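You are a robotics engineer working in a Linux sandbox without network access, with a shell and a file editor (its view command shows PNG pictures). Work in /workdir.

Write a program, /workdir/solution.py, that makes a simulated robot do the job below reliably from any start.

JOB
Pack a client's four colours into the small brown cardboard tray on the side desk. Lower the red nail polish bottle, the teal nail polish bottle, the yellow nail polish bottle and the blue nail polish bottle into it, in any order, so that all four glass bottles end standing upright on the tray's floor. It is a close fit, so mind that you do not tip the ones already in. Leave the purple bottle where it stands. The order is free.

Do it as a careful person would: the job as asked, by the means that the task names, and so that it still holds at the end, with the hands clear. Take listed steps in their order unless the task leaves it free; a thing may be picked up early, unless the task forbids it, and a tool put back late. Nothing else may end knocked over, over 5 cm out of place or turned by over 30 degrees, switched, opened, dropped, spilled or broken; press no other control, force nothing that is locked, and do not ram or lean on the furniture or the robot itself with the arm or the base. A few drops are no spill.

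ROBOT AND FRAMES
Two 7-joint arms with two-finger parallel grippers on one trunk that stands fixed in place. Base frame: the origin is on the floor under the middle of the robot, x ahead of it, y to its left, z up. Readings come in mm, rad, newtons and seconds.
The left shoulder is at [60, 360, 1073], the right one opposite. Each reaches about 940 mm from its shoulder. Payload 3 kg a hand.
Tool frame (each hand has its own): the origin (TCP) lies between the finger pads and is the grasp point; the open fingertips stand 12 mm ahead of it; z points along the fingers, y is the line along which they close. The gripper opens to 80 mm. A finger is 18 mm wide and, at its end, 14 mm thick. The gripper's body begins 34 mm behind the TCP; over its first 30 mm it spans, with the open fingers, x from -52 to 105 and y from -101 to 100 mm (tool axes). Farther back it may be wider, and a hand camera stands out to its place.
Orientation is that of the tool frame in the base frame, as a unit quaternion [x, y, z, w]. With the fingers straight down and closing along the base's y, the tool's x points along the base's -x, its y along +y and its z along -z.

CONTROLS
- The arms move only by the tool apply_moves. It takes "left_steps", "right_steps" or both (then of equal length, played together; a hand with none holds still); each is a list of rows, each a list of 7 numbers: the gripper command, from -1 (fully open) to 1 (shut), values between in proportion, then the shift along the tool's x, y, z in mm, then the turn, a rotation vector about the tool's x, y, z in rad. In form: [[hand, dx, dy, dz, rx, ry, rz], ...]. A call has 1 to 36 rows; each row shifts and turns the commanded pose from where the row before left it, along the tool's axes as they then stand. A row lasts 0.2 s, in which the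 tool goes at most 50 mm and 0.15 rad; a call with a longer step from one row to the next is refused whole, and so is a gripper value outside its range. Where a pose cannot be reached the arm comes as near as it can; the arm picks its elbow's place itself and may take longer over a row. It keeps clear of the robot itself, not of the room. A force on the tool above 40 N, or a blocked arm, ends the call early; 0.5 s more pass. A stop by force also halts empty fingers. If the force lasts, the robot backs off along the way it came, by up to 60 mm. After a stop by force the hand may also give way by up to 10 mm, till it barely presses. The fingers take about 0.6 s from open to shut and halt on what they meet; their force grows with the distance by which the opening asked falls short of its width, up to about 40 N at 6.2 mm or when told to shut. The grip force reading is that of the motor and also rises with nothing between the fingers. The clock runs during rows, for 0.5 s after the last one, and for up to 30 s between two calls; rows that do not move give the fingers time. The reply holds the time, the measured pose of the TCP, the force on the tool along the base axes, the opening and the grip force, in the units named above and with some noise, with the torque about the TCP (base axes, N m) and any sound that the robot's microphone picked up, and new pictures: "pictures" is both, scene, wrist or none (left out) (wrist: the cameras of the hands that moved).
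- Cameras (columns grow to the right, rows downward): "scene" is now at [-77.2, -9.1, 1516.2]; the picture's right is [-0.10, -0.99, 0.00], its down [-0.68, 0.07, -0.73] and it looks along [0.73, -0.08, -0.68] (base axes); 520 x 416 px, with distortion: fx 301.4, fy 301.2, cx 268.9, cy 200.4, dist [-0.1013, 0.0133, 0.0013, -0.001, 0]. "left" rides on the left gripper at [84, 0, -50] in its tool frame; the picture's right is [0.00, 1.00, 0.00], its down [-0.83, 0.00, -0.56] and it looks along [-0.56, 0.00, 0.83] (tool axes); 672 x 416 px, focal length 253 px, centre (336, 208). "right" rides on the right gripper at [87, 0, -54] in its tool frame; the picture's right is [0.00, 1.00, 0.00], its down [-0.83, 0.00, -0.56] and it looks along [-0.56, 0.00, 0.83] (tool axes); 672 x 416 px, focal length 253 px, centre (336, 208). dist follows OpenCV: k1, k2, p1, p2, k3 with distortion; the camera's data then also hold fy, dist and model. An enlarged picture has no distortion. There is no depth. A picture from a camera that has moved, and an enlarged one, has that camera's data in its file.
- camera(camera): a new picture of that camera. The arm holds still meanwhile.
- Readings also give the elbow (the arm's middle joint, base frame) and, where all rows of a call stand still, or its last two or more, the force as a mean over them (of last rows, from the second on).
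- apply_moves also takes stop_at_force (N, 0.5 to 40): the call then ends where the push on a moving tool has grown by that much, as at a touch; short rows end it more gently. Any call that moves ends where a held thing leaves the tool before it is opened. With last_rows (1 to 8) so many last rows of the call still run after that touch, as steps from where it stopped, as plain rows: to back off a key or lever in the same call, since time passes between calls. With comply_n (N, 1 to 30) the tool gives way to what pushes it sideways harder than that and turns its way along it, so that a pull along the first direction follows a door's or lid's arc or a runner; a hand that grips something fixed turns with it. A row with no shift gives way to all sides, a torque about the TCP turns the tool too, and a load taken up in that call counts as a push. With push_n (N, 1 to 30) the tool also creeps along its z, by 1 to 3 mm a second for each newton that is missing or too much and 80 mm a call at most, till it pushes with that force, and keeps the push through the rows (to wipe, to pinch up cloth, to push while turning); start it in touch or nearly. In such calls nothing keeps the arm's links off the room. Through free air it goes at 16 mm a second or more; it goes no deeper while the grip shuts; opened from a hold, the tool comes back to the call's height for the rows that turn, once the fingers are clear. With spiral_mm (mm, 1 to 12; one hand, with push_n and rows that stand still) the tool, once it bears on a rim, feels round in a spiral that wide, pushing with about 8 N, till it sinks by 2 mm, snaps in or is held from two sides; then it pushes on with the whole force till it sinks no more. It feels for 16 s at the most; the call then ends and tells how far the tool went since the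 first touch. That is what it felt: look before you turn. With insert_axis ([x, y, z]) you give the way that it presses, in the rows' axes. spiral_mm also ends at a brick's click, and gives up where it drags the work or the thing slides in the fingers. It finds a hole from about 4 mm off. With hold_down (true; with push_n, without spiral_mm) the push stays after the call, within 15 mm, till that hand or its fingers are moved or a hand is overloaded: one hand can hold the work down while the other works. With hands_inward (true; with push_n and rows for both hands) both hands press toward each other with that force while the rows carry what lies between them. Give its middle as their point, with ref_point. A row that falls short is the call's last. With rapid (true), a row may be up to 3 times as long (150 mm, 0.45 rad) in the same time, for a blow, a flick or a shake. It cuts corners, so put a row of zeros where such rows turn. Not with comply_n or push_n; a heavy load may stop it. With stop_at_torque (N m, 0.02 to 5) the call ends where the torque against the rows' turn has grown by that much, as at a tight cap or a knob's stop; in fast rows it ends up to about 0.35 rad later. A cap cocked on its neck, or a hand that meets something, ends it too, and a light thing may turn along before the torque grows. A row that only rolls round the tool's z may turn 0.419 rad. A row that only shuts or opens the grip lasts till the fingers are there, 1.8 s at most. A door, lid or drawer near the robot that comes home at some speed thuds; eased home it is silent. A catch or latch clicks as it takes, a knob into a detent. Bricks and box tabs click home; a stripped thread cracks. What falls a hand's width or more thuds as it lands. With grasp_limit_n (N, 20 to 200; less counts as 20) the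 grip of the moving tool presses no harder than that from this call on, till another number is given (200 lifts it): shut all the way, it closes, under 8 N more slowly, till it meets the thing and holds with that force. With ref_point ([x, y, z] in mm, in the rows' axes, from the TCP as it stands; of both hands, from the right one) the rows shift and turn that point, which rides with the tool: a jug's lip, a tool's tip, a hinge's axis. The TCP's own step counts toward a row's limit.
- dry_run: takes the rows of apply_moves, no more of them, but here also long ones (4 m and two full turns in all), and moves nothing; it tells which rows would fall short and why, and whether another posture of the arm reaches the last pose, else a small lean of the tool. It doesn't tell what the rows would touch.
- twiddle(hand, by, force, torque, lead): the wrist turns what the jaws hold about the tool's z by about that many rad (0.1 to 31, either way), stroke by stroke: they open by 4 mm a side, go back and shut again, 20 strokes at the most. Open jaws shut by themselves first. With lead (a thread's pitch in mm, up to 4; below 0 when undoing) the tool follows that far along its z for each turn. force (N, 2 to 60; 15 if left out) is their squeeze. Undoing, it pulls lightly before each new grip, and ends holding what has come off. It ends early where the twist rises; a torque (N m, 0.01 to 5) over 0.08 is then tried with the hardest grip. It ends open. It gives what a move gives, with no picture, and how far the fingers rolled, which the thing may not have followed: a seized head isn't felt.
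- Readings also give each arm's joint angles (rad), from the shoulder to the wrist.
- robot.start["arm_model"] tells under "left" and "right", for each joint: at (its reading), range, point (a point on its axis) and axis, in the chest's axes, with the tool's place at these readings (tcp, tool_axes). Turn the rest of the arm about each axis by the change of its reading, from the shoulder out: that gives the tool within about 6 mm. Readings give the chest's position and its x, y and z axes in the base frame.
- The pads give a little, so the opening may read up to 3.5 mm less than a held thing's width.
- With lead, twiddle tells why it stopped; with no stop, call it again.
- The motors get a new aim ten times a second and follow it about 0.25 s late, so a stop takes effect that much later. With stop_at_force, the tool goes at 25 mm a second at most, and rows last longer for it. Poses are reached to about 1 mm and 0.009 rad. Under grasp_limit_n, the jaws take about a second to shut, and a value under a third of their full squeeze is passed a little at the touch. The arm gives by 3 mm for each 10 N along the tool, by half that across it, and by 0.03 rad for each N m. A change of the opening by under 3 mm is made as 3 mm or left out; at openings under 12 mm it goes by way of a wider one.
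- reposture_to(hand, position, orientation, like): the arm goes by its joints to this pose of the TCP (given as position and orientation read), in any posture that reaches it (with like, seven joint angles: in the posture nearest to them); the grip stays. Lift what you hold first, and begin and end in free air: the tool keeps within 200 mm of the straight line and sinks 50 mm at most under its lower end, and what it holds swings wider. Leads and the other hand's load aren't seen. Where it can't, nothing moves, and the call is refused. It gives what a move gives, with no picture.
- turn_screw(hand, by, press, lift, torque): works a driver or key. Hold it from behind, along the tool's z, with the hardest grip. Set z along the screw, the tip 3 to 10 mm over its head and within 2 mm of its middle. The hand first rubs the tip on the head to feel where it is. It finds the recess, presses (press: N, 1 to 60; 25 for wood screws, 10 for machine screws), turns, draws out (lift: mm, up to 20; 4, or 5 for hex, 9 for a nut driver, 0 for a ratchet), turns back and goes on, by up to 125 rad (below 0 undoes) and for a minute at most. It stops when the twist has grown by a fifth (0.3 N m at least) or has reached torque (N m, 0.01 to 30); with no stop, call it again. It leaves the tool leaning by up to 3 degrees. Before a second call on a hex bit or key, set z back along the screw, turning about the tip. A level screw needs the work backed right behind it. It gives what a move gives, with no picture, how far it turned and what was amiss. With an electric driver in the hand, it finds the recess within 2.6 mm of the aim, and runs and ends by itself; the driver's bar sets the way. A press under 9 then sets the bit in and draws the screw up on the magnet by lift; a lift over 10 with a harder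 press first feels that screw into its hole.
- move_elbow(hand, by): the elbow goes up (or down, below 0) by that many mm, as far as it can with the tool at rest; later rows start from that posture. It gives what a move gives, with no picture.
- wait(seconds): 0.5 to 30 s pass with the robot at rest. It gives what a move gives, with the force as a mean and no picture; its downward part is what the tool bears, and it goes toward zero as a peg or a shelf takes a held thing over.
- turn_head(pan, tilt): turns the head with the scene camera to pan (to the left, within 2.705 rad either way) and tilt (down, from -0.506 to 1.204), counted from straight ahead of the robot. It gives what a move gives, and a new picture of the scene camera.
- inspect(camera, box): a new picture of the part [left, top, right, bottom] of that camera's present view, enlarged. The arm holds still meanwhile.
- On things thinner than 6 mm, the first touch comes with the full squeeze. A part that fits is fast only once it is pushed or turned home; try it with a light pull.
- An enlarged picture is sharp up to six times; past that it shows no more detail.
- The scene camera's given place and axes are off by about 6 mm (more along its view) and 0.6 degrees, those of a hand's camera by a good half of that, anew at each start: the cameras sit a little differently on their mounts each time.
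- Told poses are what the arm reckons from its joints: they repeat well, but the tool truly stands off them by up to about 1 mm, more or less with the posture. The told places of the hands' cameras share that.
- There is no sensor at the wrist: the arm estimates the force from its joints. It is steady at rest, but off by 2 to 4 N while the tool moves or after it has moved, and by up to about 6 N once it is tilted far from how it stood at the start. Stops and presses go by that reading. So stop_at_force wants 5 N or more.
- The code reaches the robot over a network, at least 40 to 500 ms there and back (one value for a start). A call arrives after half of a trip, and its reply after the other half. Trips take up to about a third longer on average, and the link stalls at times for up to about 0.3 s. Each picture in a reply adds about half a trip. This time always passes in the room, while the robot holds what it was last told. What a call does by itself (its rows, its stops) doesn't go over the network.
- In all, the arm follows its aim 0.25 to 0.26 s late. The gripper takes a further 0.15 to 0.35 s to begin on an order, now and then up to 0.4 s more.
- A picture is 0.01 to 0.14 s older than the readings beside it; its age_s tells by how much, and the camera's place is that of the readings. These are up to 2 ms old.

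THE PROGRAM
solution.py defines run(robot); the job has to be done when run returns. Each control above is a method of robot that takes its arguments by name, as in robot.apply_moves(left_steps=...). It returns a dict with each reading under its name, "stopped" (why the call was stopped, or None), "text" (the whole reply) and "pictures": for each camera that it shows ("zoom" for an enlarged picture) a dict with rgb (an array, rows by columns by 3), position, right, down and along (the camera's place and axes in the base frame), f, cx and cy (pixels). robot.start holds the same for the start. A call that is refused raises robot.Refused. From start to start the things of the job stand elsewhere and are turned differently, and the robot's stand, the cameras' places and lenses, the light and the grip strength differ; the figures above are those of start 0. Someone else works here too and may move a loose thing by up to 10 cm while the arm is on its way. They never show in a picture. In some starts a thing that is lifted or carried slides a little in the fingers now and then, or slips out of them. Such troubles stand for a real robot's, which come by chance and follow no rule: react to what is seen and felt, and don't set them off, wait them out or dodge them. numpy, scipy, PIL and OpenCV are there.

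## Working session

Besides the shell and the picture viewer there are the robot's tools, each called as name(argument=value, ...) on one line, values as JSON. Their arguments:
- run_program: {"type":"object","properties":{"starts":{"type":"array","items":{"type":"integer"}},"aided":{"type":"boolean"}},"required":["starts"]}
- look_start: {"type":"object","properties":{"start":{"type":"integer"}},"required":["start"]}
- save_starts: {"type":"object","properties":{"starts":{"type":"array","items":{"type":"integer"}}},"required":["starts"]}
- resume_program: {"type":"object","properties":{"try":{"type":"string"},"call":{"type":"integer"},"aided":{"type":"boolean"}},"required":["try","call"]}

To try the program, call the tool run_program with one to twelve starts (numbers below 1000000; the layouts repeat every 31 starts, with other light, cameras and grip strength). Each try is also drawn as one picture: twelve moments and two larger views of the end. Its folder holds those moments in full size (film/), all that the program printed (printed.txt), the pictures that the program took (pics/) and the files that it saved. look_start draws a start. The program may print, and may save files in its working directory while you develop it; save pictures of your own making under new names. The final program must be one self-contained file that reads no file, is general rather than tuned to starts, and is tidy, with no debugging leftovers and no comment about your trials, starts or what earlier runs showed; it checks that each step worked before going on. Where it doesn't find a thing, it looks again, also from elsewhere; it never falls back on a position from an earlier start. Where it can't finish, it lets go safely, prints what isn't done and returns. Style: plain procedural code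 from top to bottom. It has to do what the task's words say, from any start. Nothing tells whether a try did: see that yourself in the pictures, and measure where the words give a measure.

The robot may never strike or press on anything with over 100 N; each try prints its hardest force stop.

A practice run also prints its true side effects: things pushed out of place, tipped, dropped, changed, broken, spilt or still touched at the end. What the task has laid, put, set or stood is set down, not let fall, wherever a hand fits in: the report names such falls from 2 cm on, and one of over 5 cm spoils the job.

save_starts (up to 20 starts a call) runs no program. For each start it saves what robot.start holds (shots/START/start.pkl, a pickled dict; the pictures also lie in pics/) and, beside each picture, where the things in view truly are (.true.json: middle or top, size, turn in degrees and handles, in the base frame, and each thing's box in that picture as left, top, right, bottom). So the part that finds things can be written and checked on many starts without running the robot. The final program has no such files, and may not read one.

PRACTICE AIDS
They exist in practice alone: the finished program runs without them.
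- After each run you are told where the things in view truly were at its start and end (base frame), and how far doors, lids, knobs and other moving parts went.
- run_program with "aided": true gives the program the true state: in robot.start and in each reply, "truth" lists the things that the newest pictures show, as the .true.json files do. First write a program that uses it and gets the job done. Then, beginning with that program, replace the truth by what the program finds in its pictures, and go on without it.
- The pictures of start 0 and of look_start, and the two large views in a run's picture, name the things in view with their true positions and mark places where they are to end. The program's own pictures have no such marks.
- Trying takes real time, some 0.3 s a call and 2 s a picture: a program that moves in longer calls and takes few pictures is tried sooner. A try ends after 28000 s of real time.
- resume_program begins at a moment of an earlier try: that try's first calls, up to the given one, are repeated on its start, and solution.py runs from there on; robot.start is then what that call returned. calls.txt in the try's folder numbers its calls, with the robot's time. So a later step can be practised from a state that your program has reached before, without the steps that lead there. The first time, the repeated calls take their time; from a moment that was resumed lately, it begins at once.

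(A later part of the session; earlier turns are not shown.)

View /workdir/v/scene.png

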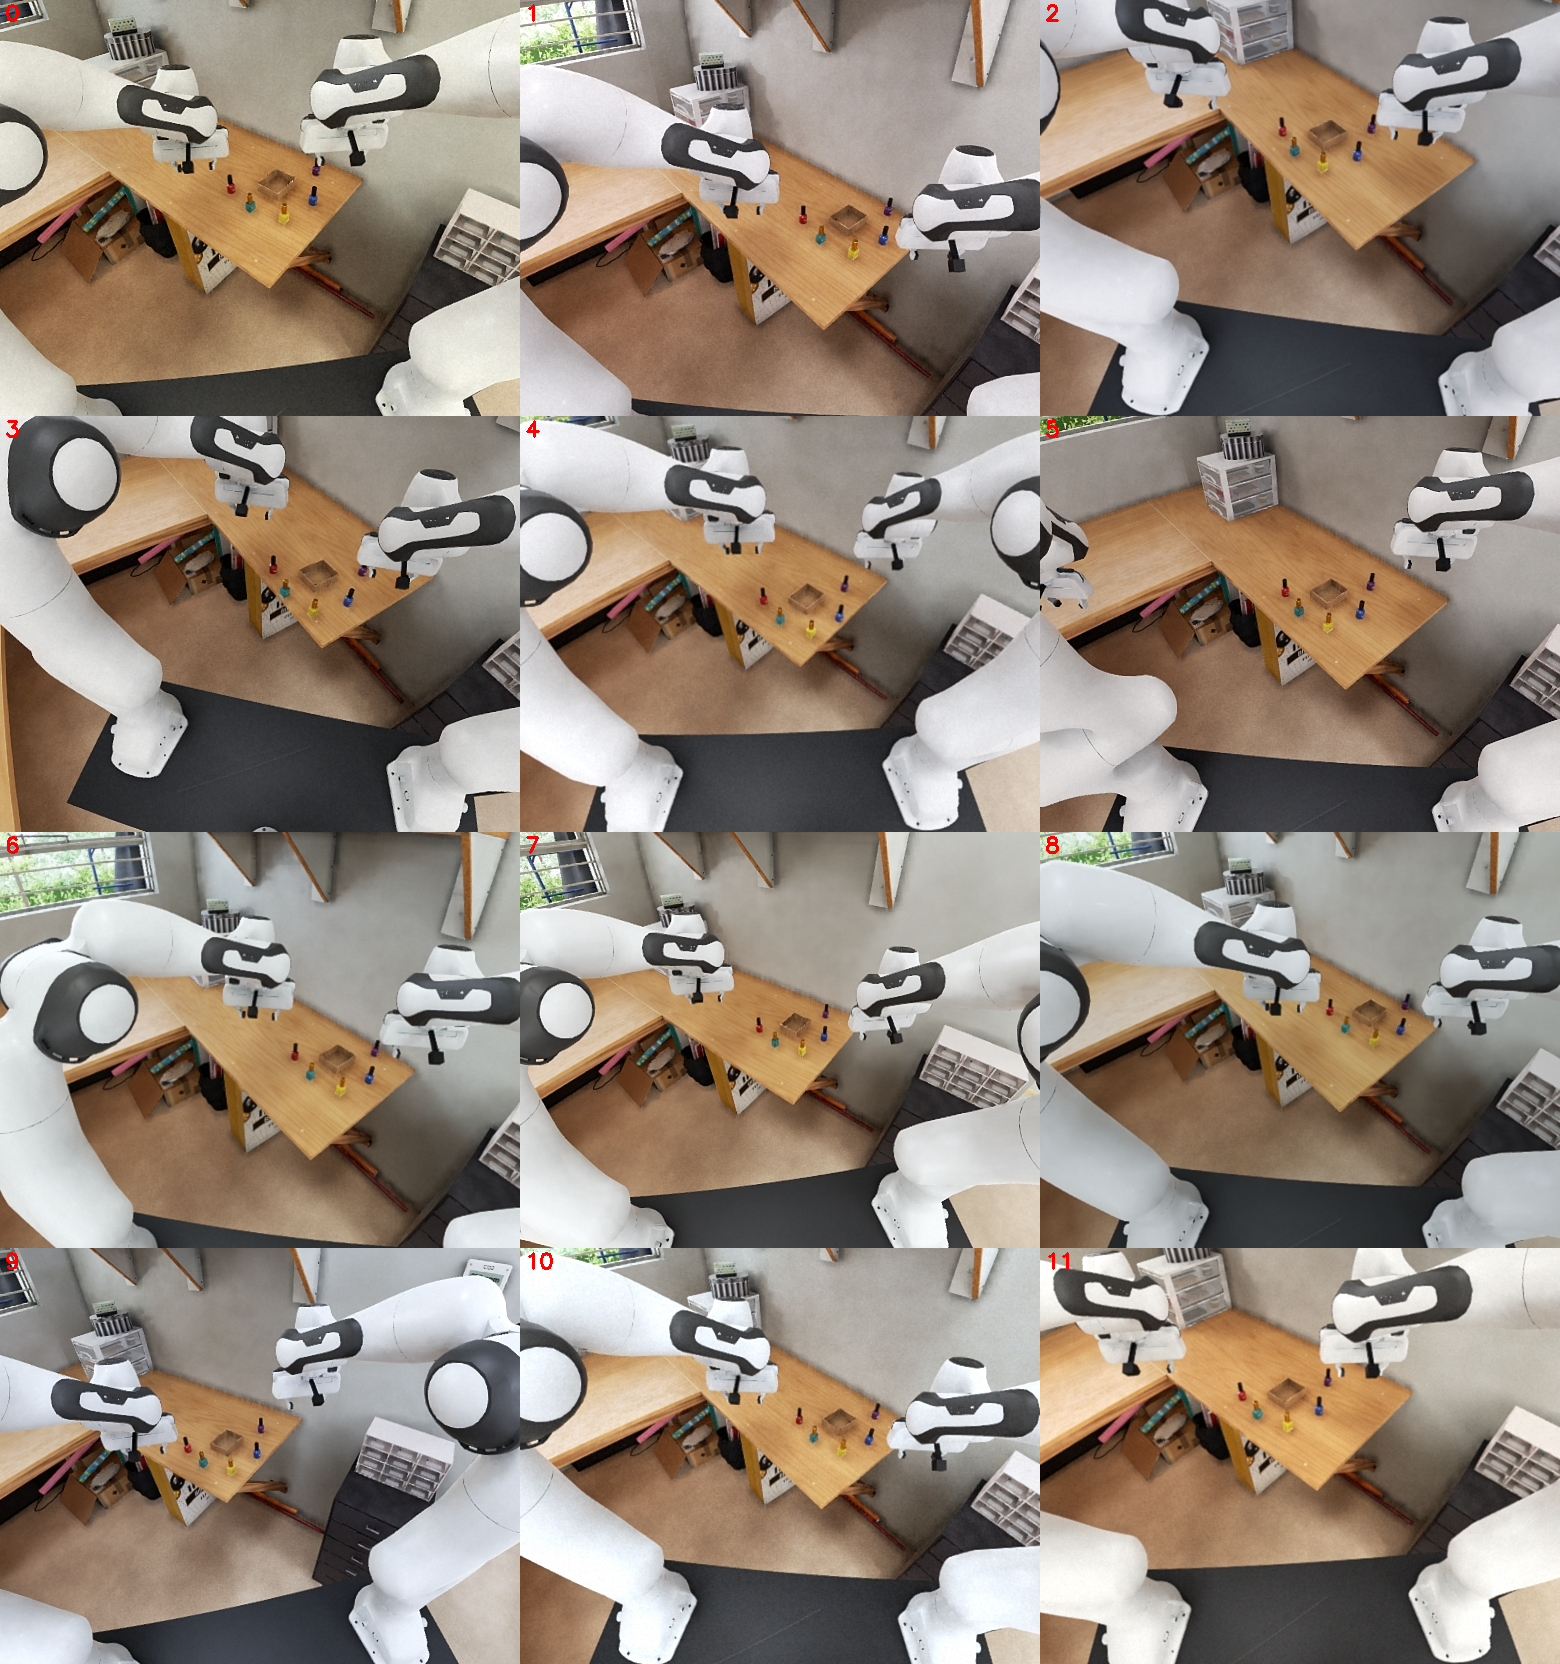

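View /workdir/v/right.png

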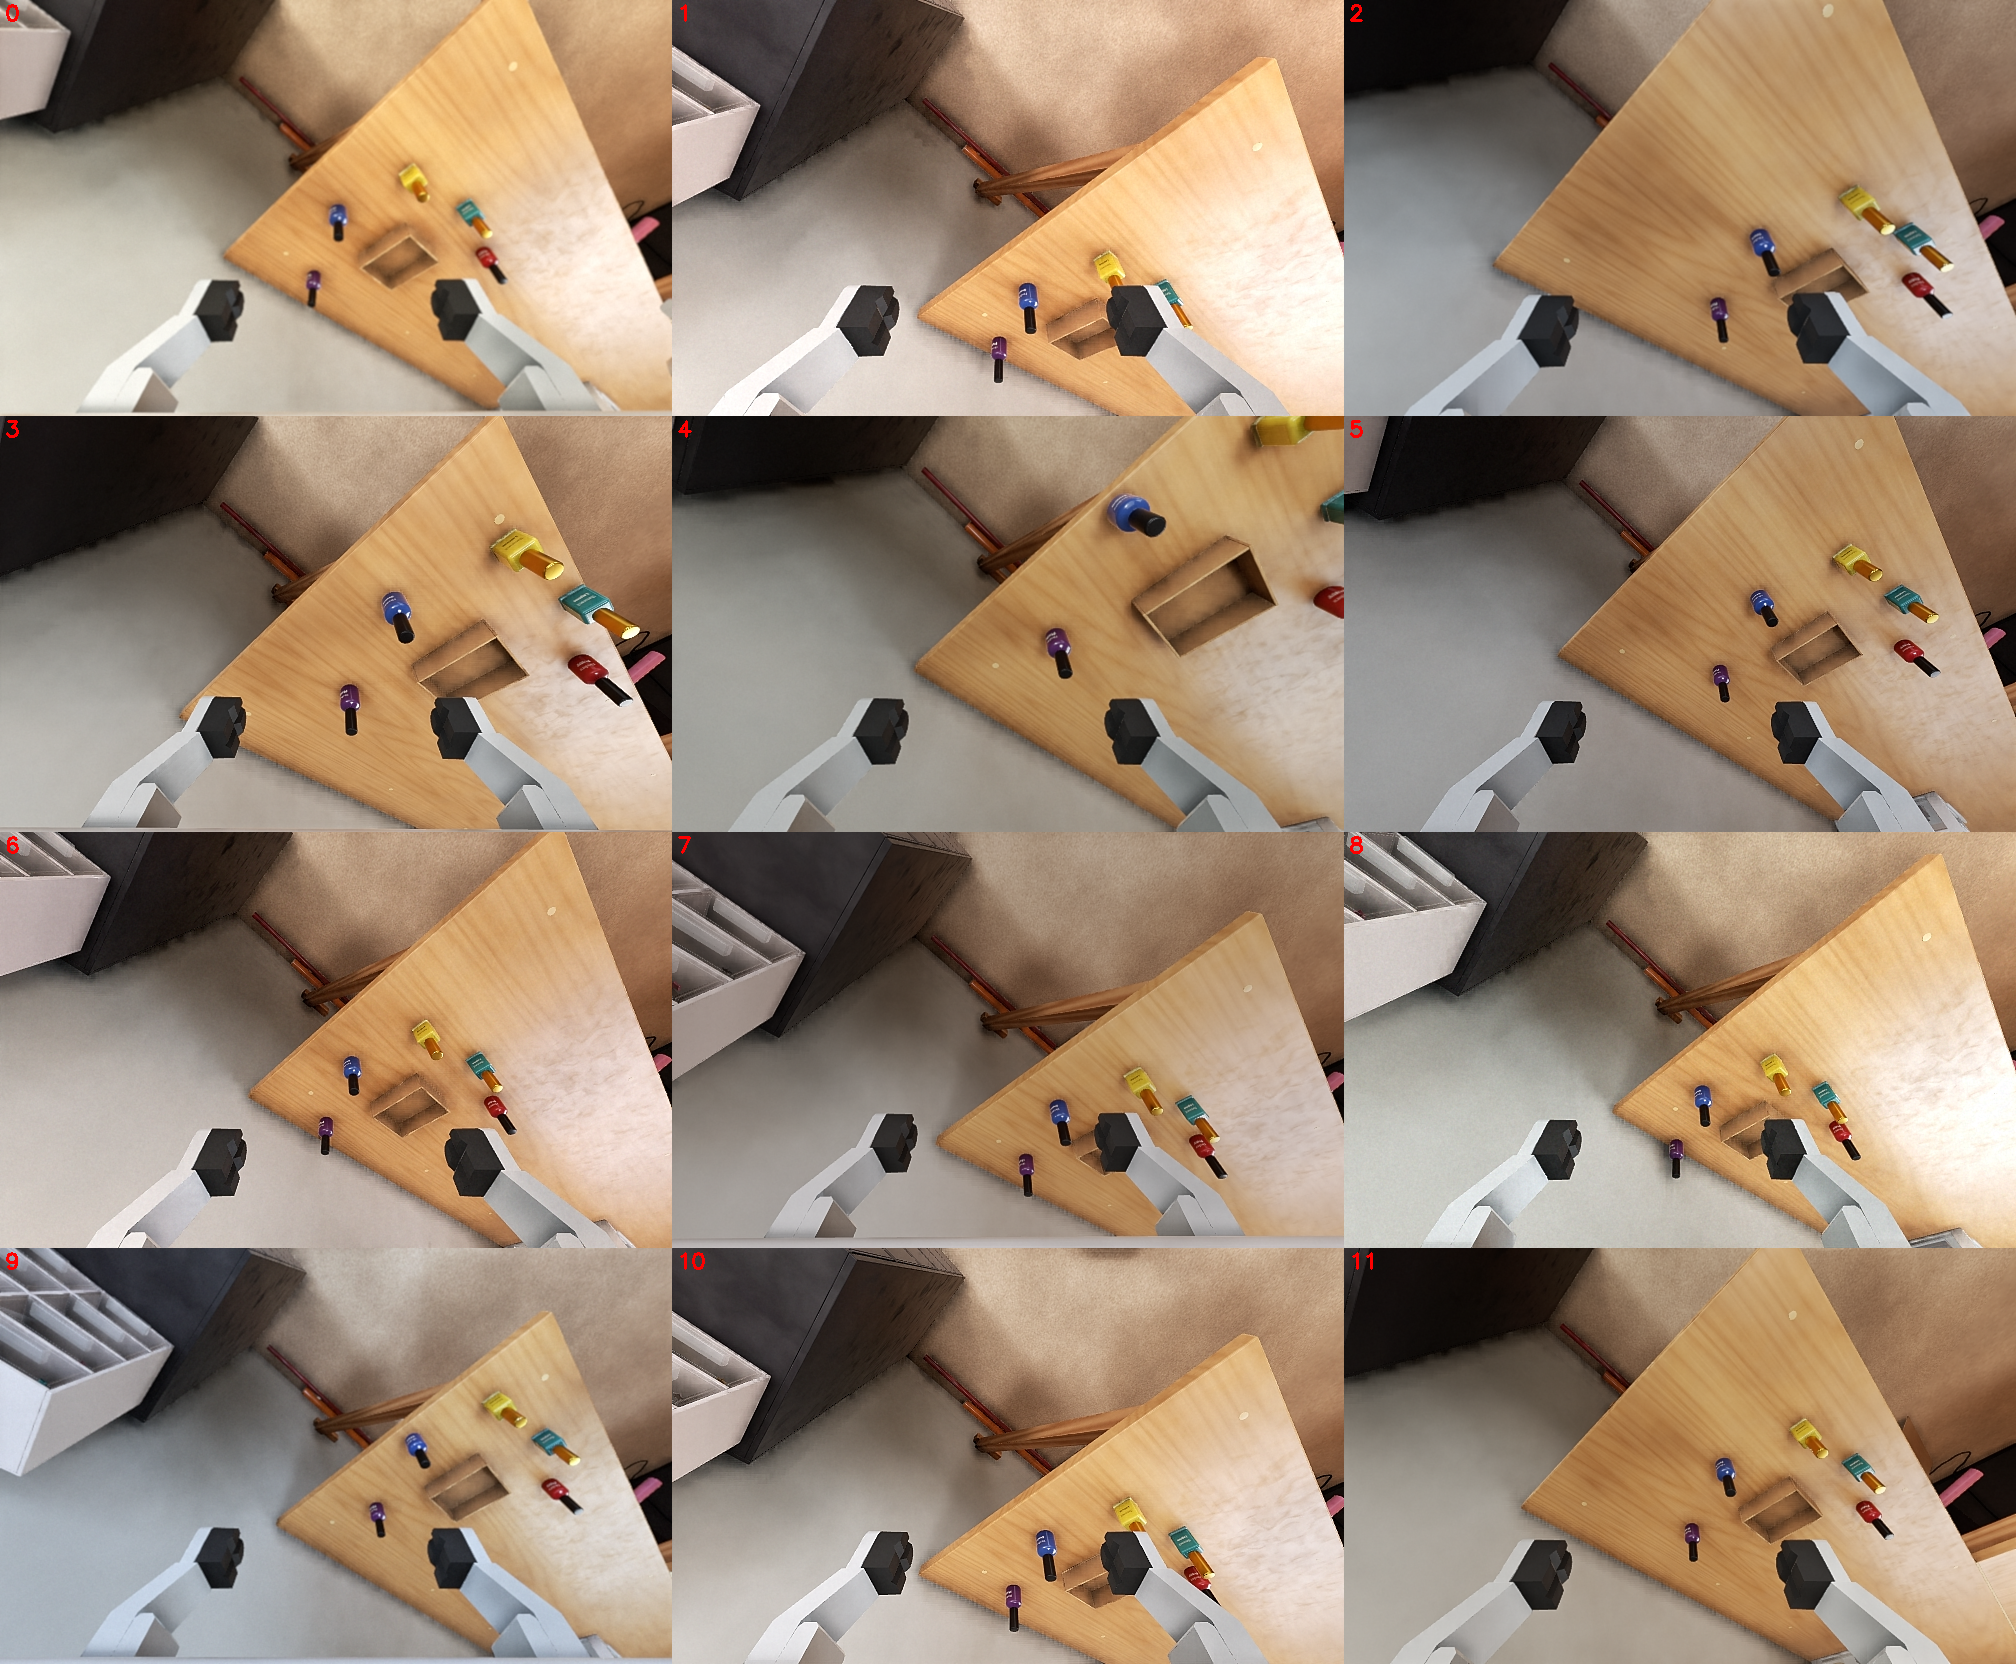

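```bash
cd /workdir; cat > geo.py <<'E'
import pickle,numpy as np,cv2
def ray(p,u,v):
    x,y=(u-p['cx'])/p['f'],(v-p['cy'])/p.get('fy',p['f'])
    if 'dist' in p:
        x,y=cv2.undistortPoints(np.array([[[x,y]]],float),np.eye(3),np.array(p['dist'],float))[0,0]
    d=p['along']+x*p['right']+y*p['down']; return d/np.linalg.norm(d)
def onz(p,u,v,z):
    d=ray(p,u,v); return p['position']+d*(z-p['position'][2])/d[2]
S=lambda s:pickle.load(open(f'shots/{s}/start.pkl','rb'))
if __name__=='__main__':
    p=S(0)['pictures']['right']; T=np.array([775,-139,770.])
    n=np.array([1,1,0])/2**.5; t=np.array([1,-1,0])/2**.5
    for uv in [(222,255),(500,408),(470,2),(645,215)]:
        q=onz(p,*uv,770); print(q,(q-T)@n,(q-T)@t)
    # bracket tips
    def tri(obs):
        A=np.zeros((3,3));b=np.zeros(3)
        for s,uv,T in obs:
            p=S(s)['pictures']['scene']; d=ray(p,*uv); M=np.eye(3)-np.outer(d,d); A+=M; b+=M@p['position']
            # wall plane intersection
            k=(170-(p['position']-T)@n)/(d@n); print(s,p['position']+k*d, (p['position']+k*d-T)@t)
    tri([(1,(978-520,86),np.array([802,-165,0])),(1,(826-520,52),np.array([802,-165,0])),(6,(475,940-832),np.array([799,-162,0])),(9,(310,1302-1248),np.array([807,-27,0]))])
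    m=S(0)['arm_model']['right']; P=np.array(m['point']); print(np.linalg.norm(P[3]-P[0]),np.linalg.norm(P[4]-P[3]),np.linalg.norm(P[6]-P[4]),np.array(m['tcp'])-P[4])
    for s in range(31):
        st=S(s); print(s,[ (c,p['f'],p['cx'],p['cy'],p['rgb'].shape[:2],p.get('dist')) for c,p in st['pictures'].items() if c!='scene'], np.round(st['pictures']['left']['position']-st['left_position'],1),np.round(st['pictures']['right']['position']-st['right_position'],1),st['pictures']['right']['along'])
E
python3 geo.py
```

```text
[ 783.87114034 -480.85436382  770.        ] -235.4546953443041 248.00038233341994
[1571.00100067  350.71501593  770.        ] 909.1385140219321 216.57689679471315
[ 397.82625626 -109.50924212  770.        ] -245.8489970067061 -287.55522676356406
[687.25903988 281.56659206 770.        ] 235.3432613007685 -359.42771707706356
1 [ 2054.00864899 -1176.59234339   965.46049507] 1600.6076116128531
1 [ 928.09044788  -50.67414228 1342.80108749] 8.31882147638565
6 [ 2203.0790532  -1325.6627476    901.04588912] 1815.6676396839925
9 [1733.7501946  -713.333889   1121.62114855] 1140.622694139406
326.6087873894394 392.7724786692673 138.55064056149288 [  86.2   17.7 -207. ]
0 [('right', 253.3, 336.0, 208.0, (416, 672), None), ('left', 253.3, 336.0, 208.0, (416, 672), None)] [-84.    0.5  51.3] [-85.7  -0.8  53.3] [ 0.5638 -0.0009 -0.8259]
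1 [('right', 253.3, 336.0, 208.0, (416, 672), None), ('left', 253.3, 336.0, 208.0, (416, 672), None)] [-87.2   0.7  54.5] [-85.6   0.3  53.2] [ 5.637e-01  1.000e-04 -8.261e-01]
2 [('right', 253.3, 336.0, 208.0, (416, 672), None), ('left', 253.3, 336.0, 208.0, (416, 672), None)] [-86.2  -0.7  54.3] [-87.2  -0.5  53.3] [ 5.615e-01  4.000e-04 -8.274e-01]
3 [('right', 253.3, 336.0, 208.0, (416, 672), None), ('left', 253.3, 336.0, 208.0, (416, 672), None)] [-86.7  -0.7  54.5] [-87.5   0.3  53.1] [ 5.614e-01  3.000e-04 -8.275e-01]
4 [('right', 253.3, 336.0, 208.0, (416, 672), None), ('left', 253.3, 336.0, 208.0, (416, 672), None)] [-87.1   0.3  54.3] [-86.1   0.8  53.2] [ 5.624e-01  6.000e-04 -8.269e-01]
5 [('right', 253.3, 336.0, 208.0, (416, 672), None), ('left', 253.3, 336.0, 208.0, (416, 672), None)] [-86.   -0.6  54.4] [-87.1  -1.1  53.2] [ 0.5615  0.0013 -0.8275]
6 [('right', 253.3, 336.0, 208.0, (416, 672), None), ('left', 253.3, 336.0, 208.0, (416, 672), None)] [-86.3  -0.7  54.4] [-87.7  -0.1  53.3] [ 0.561   0.001  -0.8279]
7 [('right', 253.3, 336.0, 208.0, (416, 672), None), ('left', 253.3, 336.0, 208.0, (416, 672), None)] [-86.2   0.1  54.1] [-85.4  -0.8  51.7] [ 5.629e-01  6.000e-04 -8.265e-01]
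8 [('right', 253.3, 336.0, 208.0, (416, 672), None), ('left', 253.3, 336.0, 208.0, (416, 672), None)] [-86.4   0.4  54.3] [-85.8  -1.   53.2] [ 5.631e-01 -2.000e-04 -8.264e-01]
9 [('right', 253.3, 336.0, 208.0, (416, 672), None), ('left', 253.3, 336.0, 208.0, (416, 672), None)] [-86.5   0.7  54.7] [-85.6  -0.4  53.1] [ 5.615e-01 -8.000e-04 -8.276e-01]
10 [('right', 253.3, 336.0, 208.0, (416, 672), None), ('left', 253.3, 336.0, 208.0, (416, 672), None)] [-87.2  -0.2  53.9] [-86.4   0.5  53.6] [ 0.5612  0.0015 -0.8277]
11 [('right', 253.3, 336.0, 208.0, (416, 672), None), ('left', 253.3, 336.0, 208.0, (416, 672), None)] [-86.5  -0.7  53.9] [-87.5  -0.3  53.2] [ 5.637e-01  5.000e-04 -8.259e-01]
12 [('right', 253.3, 336.0, 208.0, (416, 672), None), ('left', 253.3, 336.0, 208.0, (416, 672), None)] [-87.2   0.1  54.5] [-86.1   0.9  53.2] [ 0.5621 -0.0014 -0.8271]
13 [('right', 253.3, 336.0, 208.0, (416, 672), None), ('left', 253.3, 336.0, 208.0, (416, 672), None)] [-87.1  -0.8  54.2] [-87.3   0.9  53.2] [ 0.5616  0.0009 -0.8275]
14 [('right', 253.3, 336.0, 208.0, (416, 672), None), ('left', 253.3, 336.0, 208.0, (416, 672), None)] [-86.4  -0.5  54.4] [-87.5  -0.1  53.2] [ 5.633e-01  4.000e-04 -8.262e-01]
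15 [('right', 253.3, 336.0, 208.0, (416, 672), None), ('left', 253.3, 336.0, 208.0, (416, 672), None)] [-86.3   0.   54. ] [-87.1  -0.5  53.2] [ 5.622e-01  5.000e-04 -8.270e-01]
16 [('right', 253.3, 336.0, 208.0, (416, 672), None), ('left', 253.3, 336.0, 208.0, (416, 672), None)] [-86.3   0.1  53.9] [-86.9  -0.9  53.4] [ 0.5626 -0.0009 -0.8267]
17 [('right', 253.3, 336.0, 208.0, (416, 672), None), ('left', 253.3, 336.0, 208.0, (416, 672), None)] [-86.9   0.7  54. ] [-85.7   0.2  53.1] [ 5.631e-01 -1.000e-04 -8.264e-01]
18 [('right', 253.3, 336.0, 208.0, (416, 672), None), ('left', 253.3, 336.0, 208.0, (416, 672), None)] [-86.9   0.6  54.2] [-85.5  -0.1  53.1] [ 0.5637 -0.001  -0.826 ]
19 [('right', 253.3, 336.0, 208.0, (416, 672), None), ('left', 253.3, 336.0, 208.0, (416, 672), None)] [-87.2   0.1  54.1] [-86.9   0.9  53.3] [ 0.563   0.0034 -0.8264]
20 [('right', 253.3, 336.0, 208.0, (416, 672), None), ('left', 253.3, 336.0, 208.0, (416, 672), None)] [-86.6  -0.5  54.2] [-87.7   0.4  53.3] [ 0.562   0.0011 -0.8271]
21 [('right', 253.3, 336.0, 208.0, (416, 672), None), ('left', 253.3, 336.0, 208.0, (416, 672), None)] [-87.3   0.   54.2] [-86.2   0.9  53.3] [ 5.627e-01  1.000e-04 -8.266e-01]
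22 [('right', 253.3, 336.0, 208.0, (416, 672), None), ('left', 253.3, 336.0, 208.0, (416, 672), None)] [-86.9   0.2  54. ] [-85.7   0.   53.3] [ 5.611e-01  6.000e-04 -8.278e-01]
23 [('right', 253.3, 336.0, 208.0, (416, 672), None), ('left', 253.3, 336.0, 208.0, (416, 672), None)] [-87.   -0.4  54.5] [-86.7   0.7  53.4] [ 0.5629 -0.     -0.8265]
24 [('right', 253.3, 336.0, 208.0, (416, 672), None), ('left', 253.3, 336.0, 208.0, (416, 672), None)] [-86.9   0.6  54.1] [-85.    0.3  52.1] [ 5.616e-01 -7.000e-04 -8.273e-01]
25 [('right', 253.3, 336.0, 208.0, (416, 672), None), ('left', 253.3, 336.0, 208.0, (416, 672), None)] [-87.3  -0.3  54.1] [-86.3   0.8  53.4] [ 5.624e-01  7.000e-04 -8.268e-01]
26 [('right', 253.3, 336.0, 208.0, (416, 672), None), ('left', 253.3, 336.0, 208.0, (416, 672), None)] [-87.   -0.5  54.2] [-87.4   0.6  53.3] [ 0.5641 -0.0012 -0.8257]
27 [('right', 253.3, 336.0, 208.0, (416, 672), None), ('left', 253.3, 336.0, 208.0, (416, 672), None)] [-86.2  -0.4  54.5] [-87.7  -0.2  53.2] [ 5.626e-01  3.000e-04 -8.268e-01]
28 [('right', 253.3, 336.0, 208.0, (416, 672), None), ('left', 253.3, 336.0, 208.0, (416, 672), None)] [-86.4  -0.7  54. ] [-87.4  -0.1  53.3] [ 0.5623  0.0013 -0.8269]
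29 [('right', 253.3, 336.0, 208.0, (416, 672), None), ('left', 253.3, 336.0, 208.0, (416, 672), None)] [-87.    0.2  54.2] [-85.6   0.5  53.4] [ 0.5619  0.0024 -0.8273]
30 [('right', 253.3, 336.0, 208.0, (416, 672), None), ('left', 253.3, 336.0, 208.0, (416, 672), None)] [-85.8   0.   54.5] [-86.7  -1.6  53.1] [ 0.5618  0.002  -0.8272]
```

```bash
cd /workdir; cat > geo2.py <<'E'
from geo import *
n=np.array([1,1,0])/2**.5; t=np.array([1,-1,0])/2**.5
for s,uv,T in [(1,(978-520,86),np.array([802,-165,0])),(1,(826-520,52),np.array([802,-165,0])),(6,(475,940-832),np.array([799,-162,0])),(9,(310,1302-1248),np.array([807,-27,0]))]:
    p=S(s)['pictures']['scene']; d=ray(p,*uv); k=(245-(p['position']-T)@t)/(d@t); q=p['position']+k*d; print(s,q,(q-T)@n)
E
python3 geo2.py
cat > solution.py <<'E'
import numpy as np, pickle
from scipy.spatial.transform import Rotation as Rot
def pose(r,h): return np.array(r[h+'_position']),Rot.from_quat(r[h+'_orientation']).as_matrix()
def orient(yaw,tilt,flip=False):
    R=Rot.from_euler('z',yaw,degrees=True).as_matrix()@Rot.from_euler('y',-tilt,degrees=True).as_matrix()@np.diag([-1.,1,-1])
    return R@np.diag([-1.,-1,1]) if flip else R
def rows(p0,R0,p1,R1,g,step=40):
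    rv=Rot.from_matrix(R0.T@R1).as_rotvec()
    n=int(max(1,np.ceil(np.linalg.norm(p1-p0)/step),np.ceil(np.linalg.norm(rv)/0.14)))
    return [[g,*((R0@Rot.from_rotvec(rv*i/n).as_matrix()).T@(p1-p0)/n).tolist(),*(rv/n).tolist()] for i in range(n)]
def run(robot):
    st={'r':robot.start}; log=[]
    def go(h,p,R,g=-1,**k):
        p0,R0=pose(st['r'],h); rr=rows(p0,R0,np.array(p,float),R,g)
        d=robot.dry_run(**{h+'_steps':rr}); print('DRY',{k:v for k,v in d.items() if k!='pictures'} if len(log)==0 else d['text'])
        r=robot.apply_moves(**{h+'_steps':rr},**k); st['r']=r
        p1,R1=pose(r,h); print(h,'err',np.round(p1-p,1),np.round(Rot.from_matrix(R.T@R1).as_rotvec(),3),r['stopped'],r[h+'_joint angles'],r[h+'_wrist_force'],r['time_s'])
        log.append(r); return r
    tr=[t for t in robot.start['truth']]; print(tr)
    T=np.array([t for t in tr if t['name']=='trinket tray' and 'top' in t][0]['top'])
    h='left'
    r=go(h,T+[-30,0,150],orient(-20,15),pictures='both'); print(r['text']); print(r.keys())
    z=robot.inspect(camera=h,box=[224,139,448,277]); log.append(z); print(z['text'],z.keys(),{k:(v if k!='rgb' else v.shape) for k,v in z['pictures']['zoom'].items()})
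    z=robot.inspect(camera=h,box=[168,200,504,408]); log.append(z)
    z=robot.inspect(camera=h,box=[236,108,436,308]); log.append(z);print({k:(v if k!='rgb' else v.shape) for k,v in z['pictures']['zoom'].items()})
    r=go(h,T+[0,0,100],orient(-20,20),g=-0.4,pictures='both')
    z=robot.inspect(camera=h,box=[168,150,504,358]); log.append(z)
    z=robot.inspect(camera='scene',box=[200,80,360,208]); log.append(z);print({k:(v if k!='rgb' else v.shape) for k,v in z['pictures']['zoom'].items()})
    r=go(h,T+[0,0,150],orient(-20,20),g=0.4,pictures='wrist')
    z=robot.inspect(camera=h,box=[224,240,448,378]); log.append(z)
    r=go(h,T+[0,0,150],orient(70,0),g=0.4,pictures='wrist')
    r=go(h,T+[0,0,150],orient(-20,20,True),g=0.4,pictures='both')
    r=go(h,T+[0,0,100],orient(-20,20,True),g=0.4,pictures='both')
    z=robot.inspect(camera=h,box=[168,150,504,358]); log.append(z)
    pickle.dump(log,open('log.pkl','wb'))
E
```

```text
1 [ 821.72372648 -491.7585963  1289.8804222 ] -217.1064385134045
1 [1245.10567879  -68.37664399 1284.98029276] 381.6460605157786
6 [ 804.62167862 -502.86064417 1284.98625524] -237.04974585898503
9 [ 817.88949702 -362.59282576 1321.89414443] -229.59992562187685
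```

run_program(starts=[2], aided=true)

```text
start 2: the program ran to its end; ended at 15 s after 19 calls; force stops 0; side effects: none; picture: runs/003_start2/film.png
truly, at the start (base frame, mm): nail polish bottle middle [827.0, 233.0, 789.0], turned -45.0 degrees; trinket tray top [827.0, 64.0, 773.0], turned -47.0 degrees; nail polish bottle middle [721.0, 170.0, 789.0], turned -45.0 degrees; nail polish bottle middle [658.0, 64.0, 789.0], turned -45.0 degrees; nail polish bottle middle [728.0, -49.0, 789.0], turned -45.0 degrees; nail polish bottle cap middle [728.0, -49.0, 826.0], turned -45.0 degrees; nail polish bottle cap middle [658.0, 64.0, 826.0], turned -45.0 degrees; nail polish bottle cap middle [721.0, 170.0, 826.0], turned -45.0 degrees; nail polish bottle cap middle [891.0, -99.0, 826.0], turned -45.0 degrees; nail polish bottle cap middle [827.0, 233.0, 826.0], turned -45.0 degrees; nail polish bottle middle [891.0, -99.0, 789.0], turned -45.0 degrees; trinket tray middle [827.0, 64.0, 788.0], turned -45.0 degrees
truly, at the end (base frame, mm): nail polish bottle middle [827.0, 233.0, 789.0], turned -45.0 degrees; trinket tray top [827.0, 64.0, 773.0], turned -47.0 degrees; nail polish bottle middle [721.0, 170.0, 789.0], turned -45.0 degrees; nail polish bottle middle [658.0, 64.0, 789.0], turned -45.0 degrees; nail polish bottle middle [728.0, -49.0, 789.0], turned -45.0 degrees; trinket tray middle [827.0, 64.0, 788.0], turned -45.0 degrees; nail polish bottle cap middle [721.0, 170.0, 826.0], turned -45.0 degrees; nail polish bottle cap middle [728.0, -49.0, 826.0], turned -45.0 degrees; nail polish bottle cap middle [827.0, 233.0, 826.0], turned -45.0 degrees; nail polish bottle cap middle [658.0, 64.0, 826.0], turned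 -45.0 degrees; nail polish bottle cap middle [891.0, -99.0, 826.0], turned -45.0 degrees; nail polish bottle middle [891.0, -99.0, 789.0], turned -45.0 degrees
ngles', 'left_elbow', 'right_position', 'right_orientation', 'right_wrist_force', 'right_moment', 'right_finger_gap', 'right_gripper_force', 'right_joint angles', 'right_elbow', "left joints allow a turn about the tool's z of", 'chest position', 'chest axes', 'head pan, tilt', 'truth', 'pictures'])
3.00 times; it has an f, cx and cy of its own dict_keys(['stopped', 'text', '3.00 times; it has an f, cx and cy of its own', 'truth', 'pictures']) {'position': array([705.3,  96.9, 952.7]), 'right': array([0.3434, 0.9391, 0.0011]), 'down': array([ 0.6166, -0.2264,  0.7539]), 'along': array([ 0.7083, -0.2583, -0.6569]), 'f': 759.8, 'cx': 336.0, 'cy': 208.0, 'age_s': 0.035, 'rgb': (416, 672, 3)}
{'position': array([705.2,  97.3, 952.9]), 'right': array([3.432e-01, 9.393e-01, 8.000e-04]), 'down': array([ 0.6154, -0.2255,  0.7552]), 'along': array([ 0.7096, -0.2586, -0.6554]), 'f': 526.8, 'cx': 336.0, 'cy': 208.0, 'age_s': 0.026, 'rgb': (416, 672, 3)}
DRY every row is in reach
left err [ 0.8 -0.6  0.4] [ 0.    -0.006 -0.002] None [0.279, 0.962, 0.127, 1.218, -0.173, 0.614, 0.11] [-1.2, 0.1, 1.8] 4.7
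{'position': array([ -84.1,   11.2, 1505.4]), 'right': array([ 0.1392, -0.9903,  0.    ]), 'down': array([-0.76  , -0.1068, -0.6411]), 'along': array([ 0.6349,  0.0892, -0.7674]), 'f': 975.8, 'cx': 222.9, 'cy': 392.8, 'age_s': 0.053, 'rgb': (417, 520, 3)}
DRY every row is in reach
left err [-0.6  0.1 -0.4] [-0.004  0.001  0.001] None [0.276, 0.881, 0.134, 1.227, -0.166, 0.695, 0.105] [-1.2, 0.7, 0.8] 6.5
DRY left hand would fall short: row 10, 11, 12 (row 10: the arm is stretched; short by 1.0 mm and 0.122 rad; no clear posture reaches the last pose from here; it does with the tool turned by [-0.175, -0.489, 0.0] rad about the base axes)
left err [-0.8  0.2 -0.7] [ 0.066 -0.067  0.385] None [0.4, 1.255, -0.072, 0.456, 0.016, 1.356, 1.215] [-0.3, 0.3, 0.9] 9.2
DRY left hand would fall short: row 11, 12, 13, 14, 15 (row 11: joint 7 at its end (1 is at the shoulder); short by 0.0 mm and 0.14 rad; another posture of the arm reaches the last pose)
left err [-0.3  0.2 -0.1] [-0.078 -0.075  0.649] None [0.955, 1.424, -1.417, 1.011, 1.511, 1.306, 2.072] [-0.3, 0.0, 1.2] 13.2
DRY left hand would fall short: row 1, 2, 3, 4, 5 (row 1: joint 7 at its end (1 is at the shoulder); short by 9.0 mm and 0.122 rad; another posture of the arm reaches the last pose)
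left err [-1.   0.1 49.1] [-0.076 -0.074  0.639] None [0.965, 1.464, -1.482, 1.019, 1.58, 1.333, 2.079] [-0.7, -0.9, 1.8] 14.8
```

```bash
cd /workdir; ls runs/003_start2 runs/003_start2/pics; cut -c1-600 runs/003_start2/printed.txt | head -40; cat runs/003_start2/calls.txt | cut -c1-200
```

```text
runs/003_start2:
calls.txt
film
film.png
log.pkl
pics
printed.txt
solution.py

runs/003_start2/pics:
000_left.json
000_left.png
000_right.json
000_right.png
000_scene.json
000_scene.png
002_left.json
002_left.png
002_scene.json
002_scene.png
003_zoom.json
003_zoom.png
004_zoom.json
004_zoom.png
005_zoom.json
005_zoom.png
007_left.json
007_left.png
007_scene.json
007_scene.png
008_zoom.json
008_zoom.png
009_zoom.json
009_zoom.png
011_left.json
011_left.png
012_zoom.json
012_zoom.png
014_left.json
014_left.png
016_left.json
016_left.png
016_scene.json
016_scene.png
018_left.json
018_left.png
018_scene.json
018_scene.png
019_zoom.json
019_zoom.png
[{'name': 'nail polish bottle', 'centre': [827.0, 233.0, 789.0], 'size': [31.0, 29.0, 38.0], 'yaw': -45.0, 'tilt': 0, 'foot_top_z': [770.0, 808.0]}, {'name': 'trinket tray', 'top': [827.0, 64.0, 773.0], 'size': [100.0, 80.0], 'yaw': -47.0}, {'name': 'nail polish bottle', 'centre': [721.0, 170.0, 789.0], 'size': [29.0, 24.0, 38.0], 'yaw': -45.0, 'tilt': 0, 'foot_top_z': [770.0, 808.0]}, {'name': 'nail polish bottle', 'centre': [658.0, 64.0, 789.0], 'size': [29.0, 24.0, 38.0], 'yaw': -45.0, 'tilt': 0, 'foot_top_z': [770.0, 808.0]}, {'name': 'nail polish bottle', 'centre': [728.0, -49.0, 789.0], 
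DRY {'stopped': None, 'text': 'every row is in reach', 'every row is in reach': '', 'truth': [{'name': 'nail polish bottle', 'centre': [827.0, 233.0, 789.0], 'size': [31.0, 29.0, 38.0], 'yaw': -45.0, 'tilt': 0, 'foot_top_z': [770.0, 808.0]}, {'name': 'trinket tray', 'top': [827.0, 64.0, 773.0], 'size': [100.0, 80.0], 'yaw': -47.0}, {'name': 'nail polish bottle', 'centre': [721.0, 170.0, 789.0], 'size': [29.0, 24.0, 38.0], 'yaw': -45.0, 'tilt': 0, 'foot_top_z': [770.0, 808.0]}, {'name': 'nail polish bottle', 'centre': [658.0, 64.0, 789.0], 'size': [29.0, 24.0, 38.0], 'yaw': -45.0, 'tilt': 0, 'f
left err [-0.6  0.3 -0.1] [-0.     0.005 -0.   ] None [0.278, 0.817, 0.145, 1.309, -0.159, 0.771, 0.115] [-3.0, -1.0, 0.8] 2.8
time_s: 2.8
left_position: [796.4, 64.3, 922.9]
left_orientation: [0.172, 0.977, -0.022, 0.126]
left_wrist_force: [-3.0, -1.0, 0.8]
left_moment: [0.12, -0.36, 0.1]
left_finger_gap: 80.0
left_gripper_force: 0.1
left_joint angles: [0.278, 0.817, 0.145, 1.309, -0.159, 0.771, 0.115]
left_elbow: [332.0, 270.0, 1230.1]
right_position: [558.6, -170.7, 1018.4]
right_orientation: [-0.001, 1.0, 0.0, 0.0]
right_wrist_force: [-0.5, -0.9, -0.5]
right_moment: [-0.01, -0.06, 0.07]
right_finger_gap: 80.0
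right_gripper_force: 0.1
right_joint angles: [0.279, 0.017, 0.084, 2.19, -0.002, 0.934, 0.363]
right_elbow: [142.0, -329.1, 1388.2]
left joints allow a turn about the tool's z of: [4.014, -2.269]
chest position: [-0.1, 0.2, 1073.1]
chest axes: [[1.0, -0.0001, 0.0002], [0.0001, 1.0, -0.0001], [-0.0002, 0.0001, 1.0]]
head pan, tilt: [0.14, 0.874]
dict_keys(['stopped', 'text', 'time_s', 'left_position', 'left_orientation', 'left_wrist_force', 'left_moment', 'left_finger_gap', 'left_gripper_force', 'left_joint angles', 'left_elbow', 'right_position', 'right_orientation', 'right_wrist_force', 'right_moment', 'right_finger_gap', 'right_gripper_force', 'right_joint angles', 'right_elbow', "left joints allow a turn about the tool's z of", 'chest position', 'chest axes', 'head pan, tilt', 'truth', 'pictures'])
3.00 times; it has an f, cx and cy of its own dict_keys(['stopped', 'text', '3.00 times; it has an f, cx and cy of its own', 'truth', 'pictures']) {'position': array([705.3,  96.9, 952.7]), 'right': array([0.3434, 0.9391, 0.0011]), 'down': array([ 0.6166, -0.2264,  0.7539]), 'along': array([ 0.7083, -0.2583, -0.6569]), 'f': 759.8, 'cx': 336.0, 'cy': 208.0, 'age_s': 0.035, 'rgb': (416, 672, 3)}
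{'position': array([705.2,  97.3, 952.9]), 'right': array([3.432e-01, 9.393e-01, 8.000e-04]), 'down': array([ 0.6154, -0.2255,  0.7552]), 'along': array([ 0.7096, -0.2586, -0.6554]), 'f': 526.8, 'cx': 336.0, 'cy': 208.0, 'age_s': 0.026, 'rgb': (416, 672, 3)}
DRY every row is in reach
left err [ 0.8 -0.6  0.4] [ 0.    -0.006 -0.002] None [0.279, 0.962, 0.127, 1.218, -0.173, 0.614, 0.11] [-1.2, 0.1, 1.8] 4.7
{'position': array([ -84.1,   11.2, 1505.4]), 'right': array([ 0.1392, -0.9903,  0.    ]), 'down': array([-0.76  , -0.1068, -0.6411]), 'along': array([ 0.6349,  0.0892, -0.7674]), 'f': 975.8, 'cx': 222.9, 'cy': 392.8, 'age_s': 0.053, 'rgb': (417, 520, 3)}
DRY every row is in reach
left err [-0.6  0.1 -0.4] [-0.004  0.001  0.001] None [0.276, 0.881, 0.134, 1.227, -0.166, 0.695, 0.105] [-1.2, 0.7, 0.8] 6.5
DRY left hand would fall short: row 10, 11, 12 (row 10: the arm is stretched; short by 1.0 mm and 0.122 rad; no clear posture reaches the last pose from here; it does with the tool turned by [-0.175, -0.489, 0.0] rad about the base axes)
left err [-0.8  0.2 -0.7] [ 0.066 -0.067  0.385] None [0.4, 1.255, -0.072, 0.456, 0.016, 1.356, 1.215] [-0.3, 0.3, 0.9] 9.2
DRY left hand would fall short: row 11, 12, 13, 14, 15 (row 11: joint 7 at its end (1 is at the shoulder); short by 0.0 mm and 0.14 rad; another posture of the arm reaches the last pose)
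left err [-0.3  0.2 -0.1] [-0.078 -0.075  0.649] None [0.955, 1.424, -1.417, 1.011, 1.511, 1.306, 2.072] [-0.3, 0.0, 1.2] 13.2
DRY left hand would fall short: row 1, 2, 3, 4, 5 (row 1: joint 7 at its end (1 is at the shoulder); short by 9.0 mm and 0.122 rad; another posture of the arm reaches the last pose)
left err [-1.   0.1 49.1] [-0.076 -0.074  0.639] None [0.965, 1.464, -1.482, 1.019, 1.58, 1.333, 2.079] [-0.7, -0.9, 1.8] 14.8
1 0.1 s dry_run
2 2.8 s apply_moves
3 3.0 s inspect
4 3.0 s inspect
5 3.1 s inspect
6 3.2 s dry_run
7 4.7 s apply_moves
8 4.8 s inspect
9 4.9 s inspect
10 5.0 s dry_run
11 6.5 s apply_moves
12 6.6 s inspect
13 6.6 s dry_run
14 9.2 s apply_moves
15 9.3 s dry_run
16 13.2 s apply_moves
17 13.3 s dry_run
18 14.8 s apply_moves
19 15.0 s inspect
```

View /workdir/runs/003_start2/film.png

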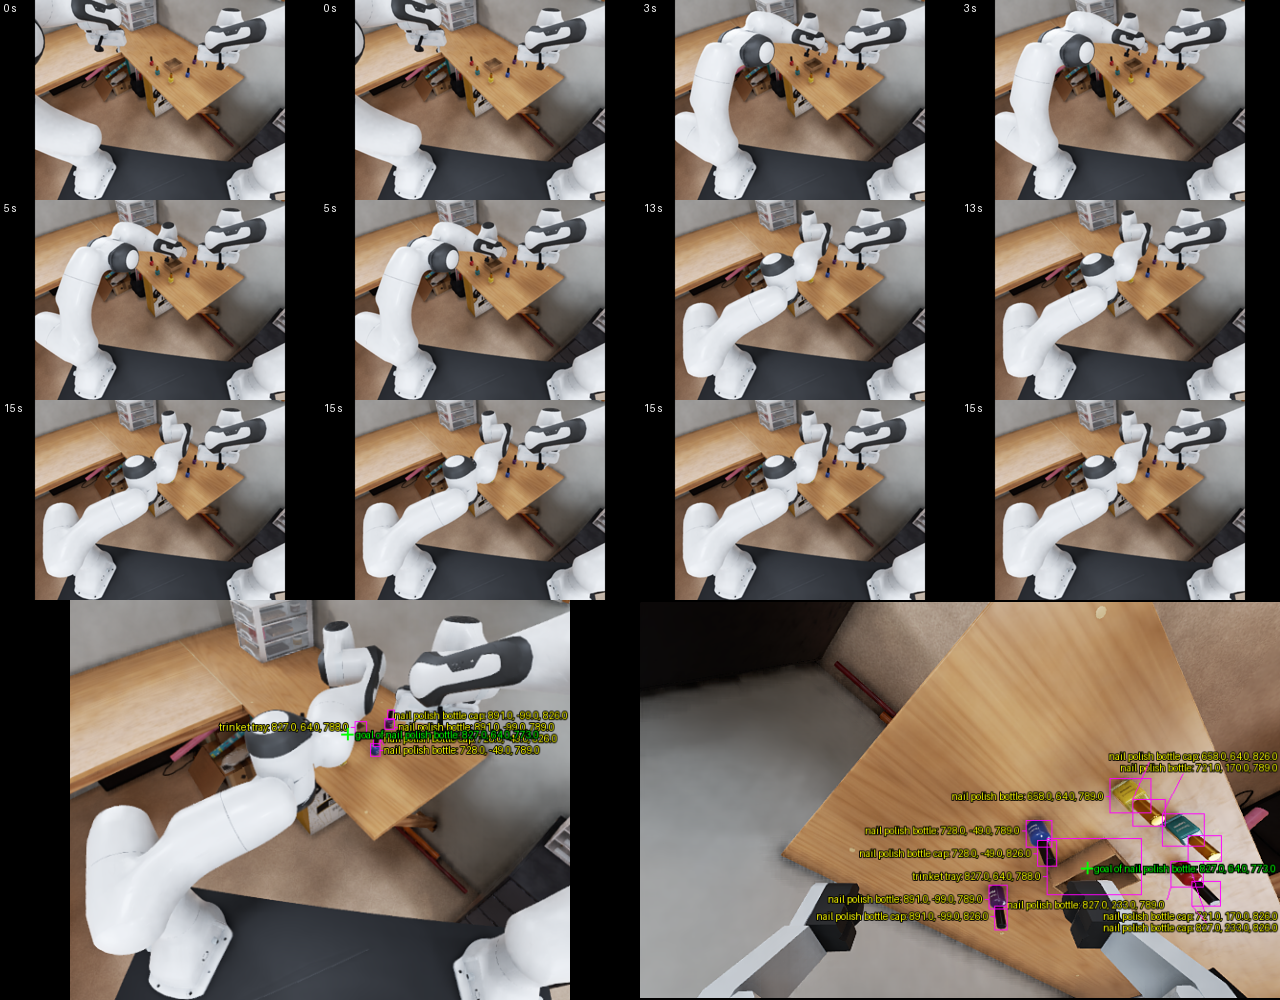

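```bash
cd /workdir; cat > mont.py <<'E'
import sys,cv2,numpy as np,os
def mont(files,out,cols=2,scale=1.0):
    ims=[]
    for f in files:
        im=cv2.imread(f); c=np.zeros((420,672,3),np.uint8)
        if im.shape[0]>420 or im.shape[1]>672:
            k=min(420/im.shape[0],672/im.shape[1]); im=cv2.resize(im,None,fx=k,fy=k,interpolation=cv2.INTER_AREA)
        c[:im.shape[0],:im.shape[1]]=im[:420,:672]
        cv2.putText(c,os.path.basename(f)[:-4],(5,20),0,0.7,(0,255,0),2); ims.append(c)
    while len(ims)%cols: ims.append(np.zeros_like(ims[0]))
    g=np.vstack([np.hstack(ims[i:i+cols]) for i in range(0,len(ims),cols)])
    cv2.imwrite(out,cv2.resize(g,None,fx=scale,fy=scale,interpolation=cv2.INTER_AREA))
if __name__=='__main__': mont(sys.argv[4:],sys.argv[1],int(sys.argv[2]),float(sys.argv[3]))
E
cd runs/003_start2/pics; python3 /workdir/mont.py /workdir/v/m.png 2 1 002_left.png 003_zoom.png 007_left.png 008_zoom.png 009_zoom.png 012_zoom.png 016_left.png 019_zoom.png
```

```text
(no output)
```

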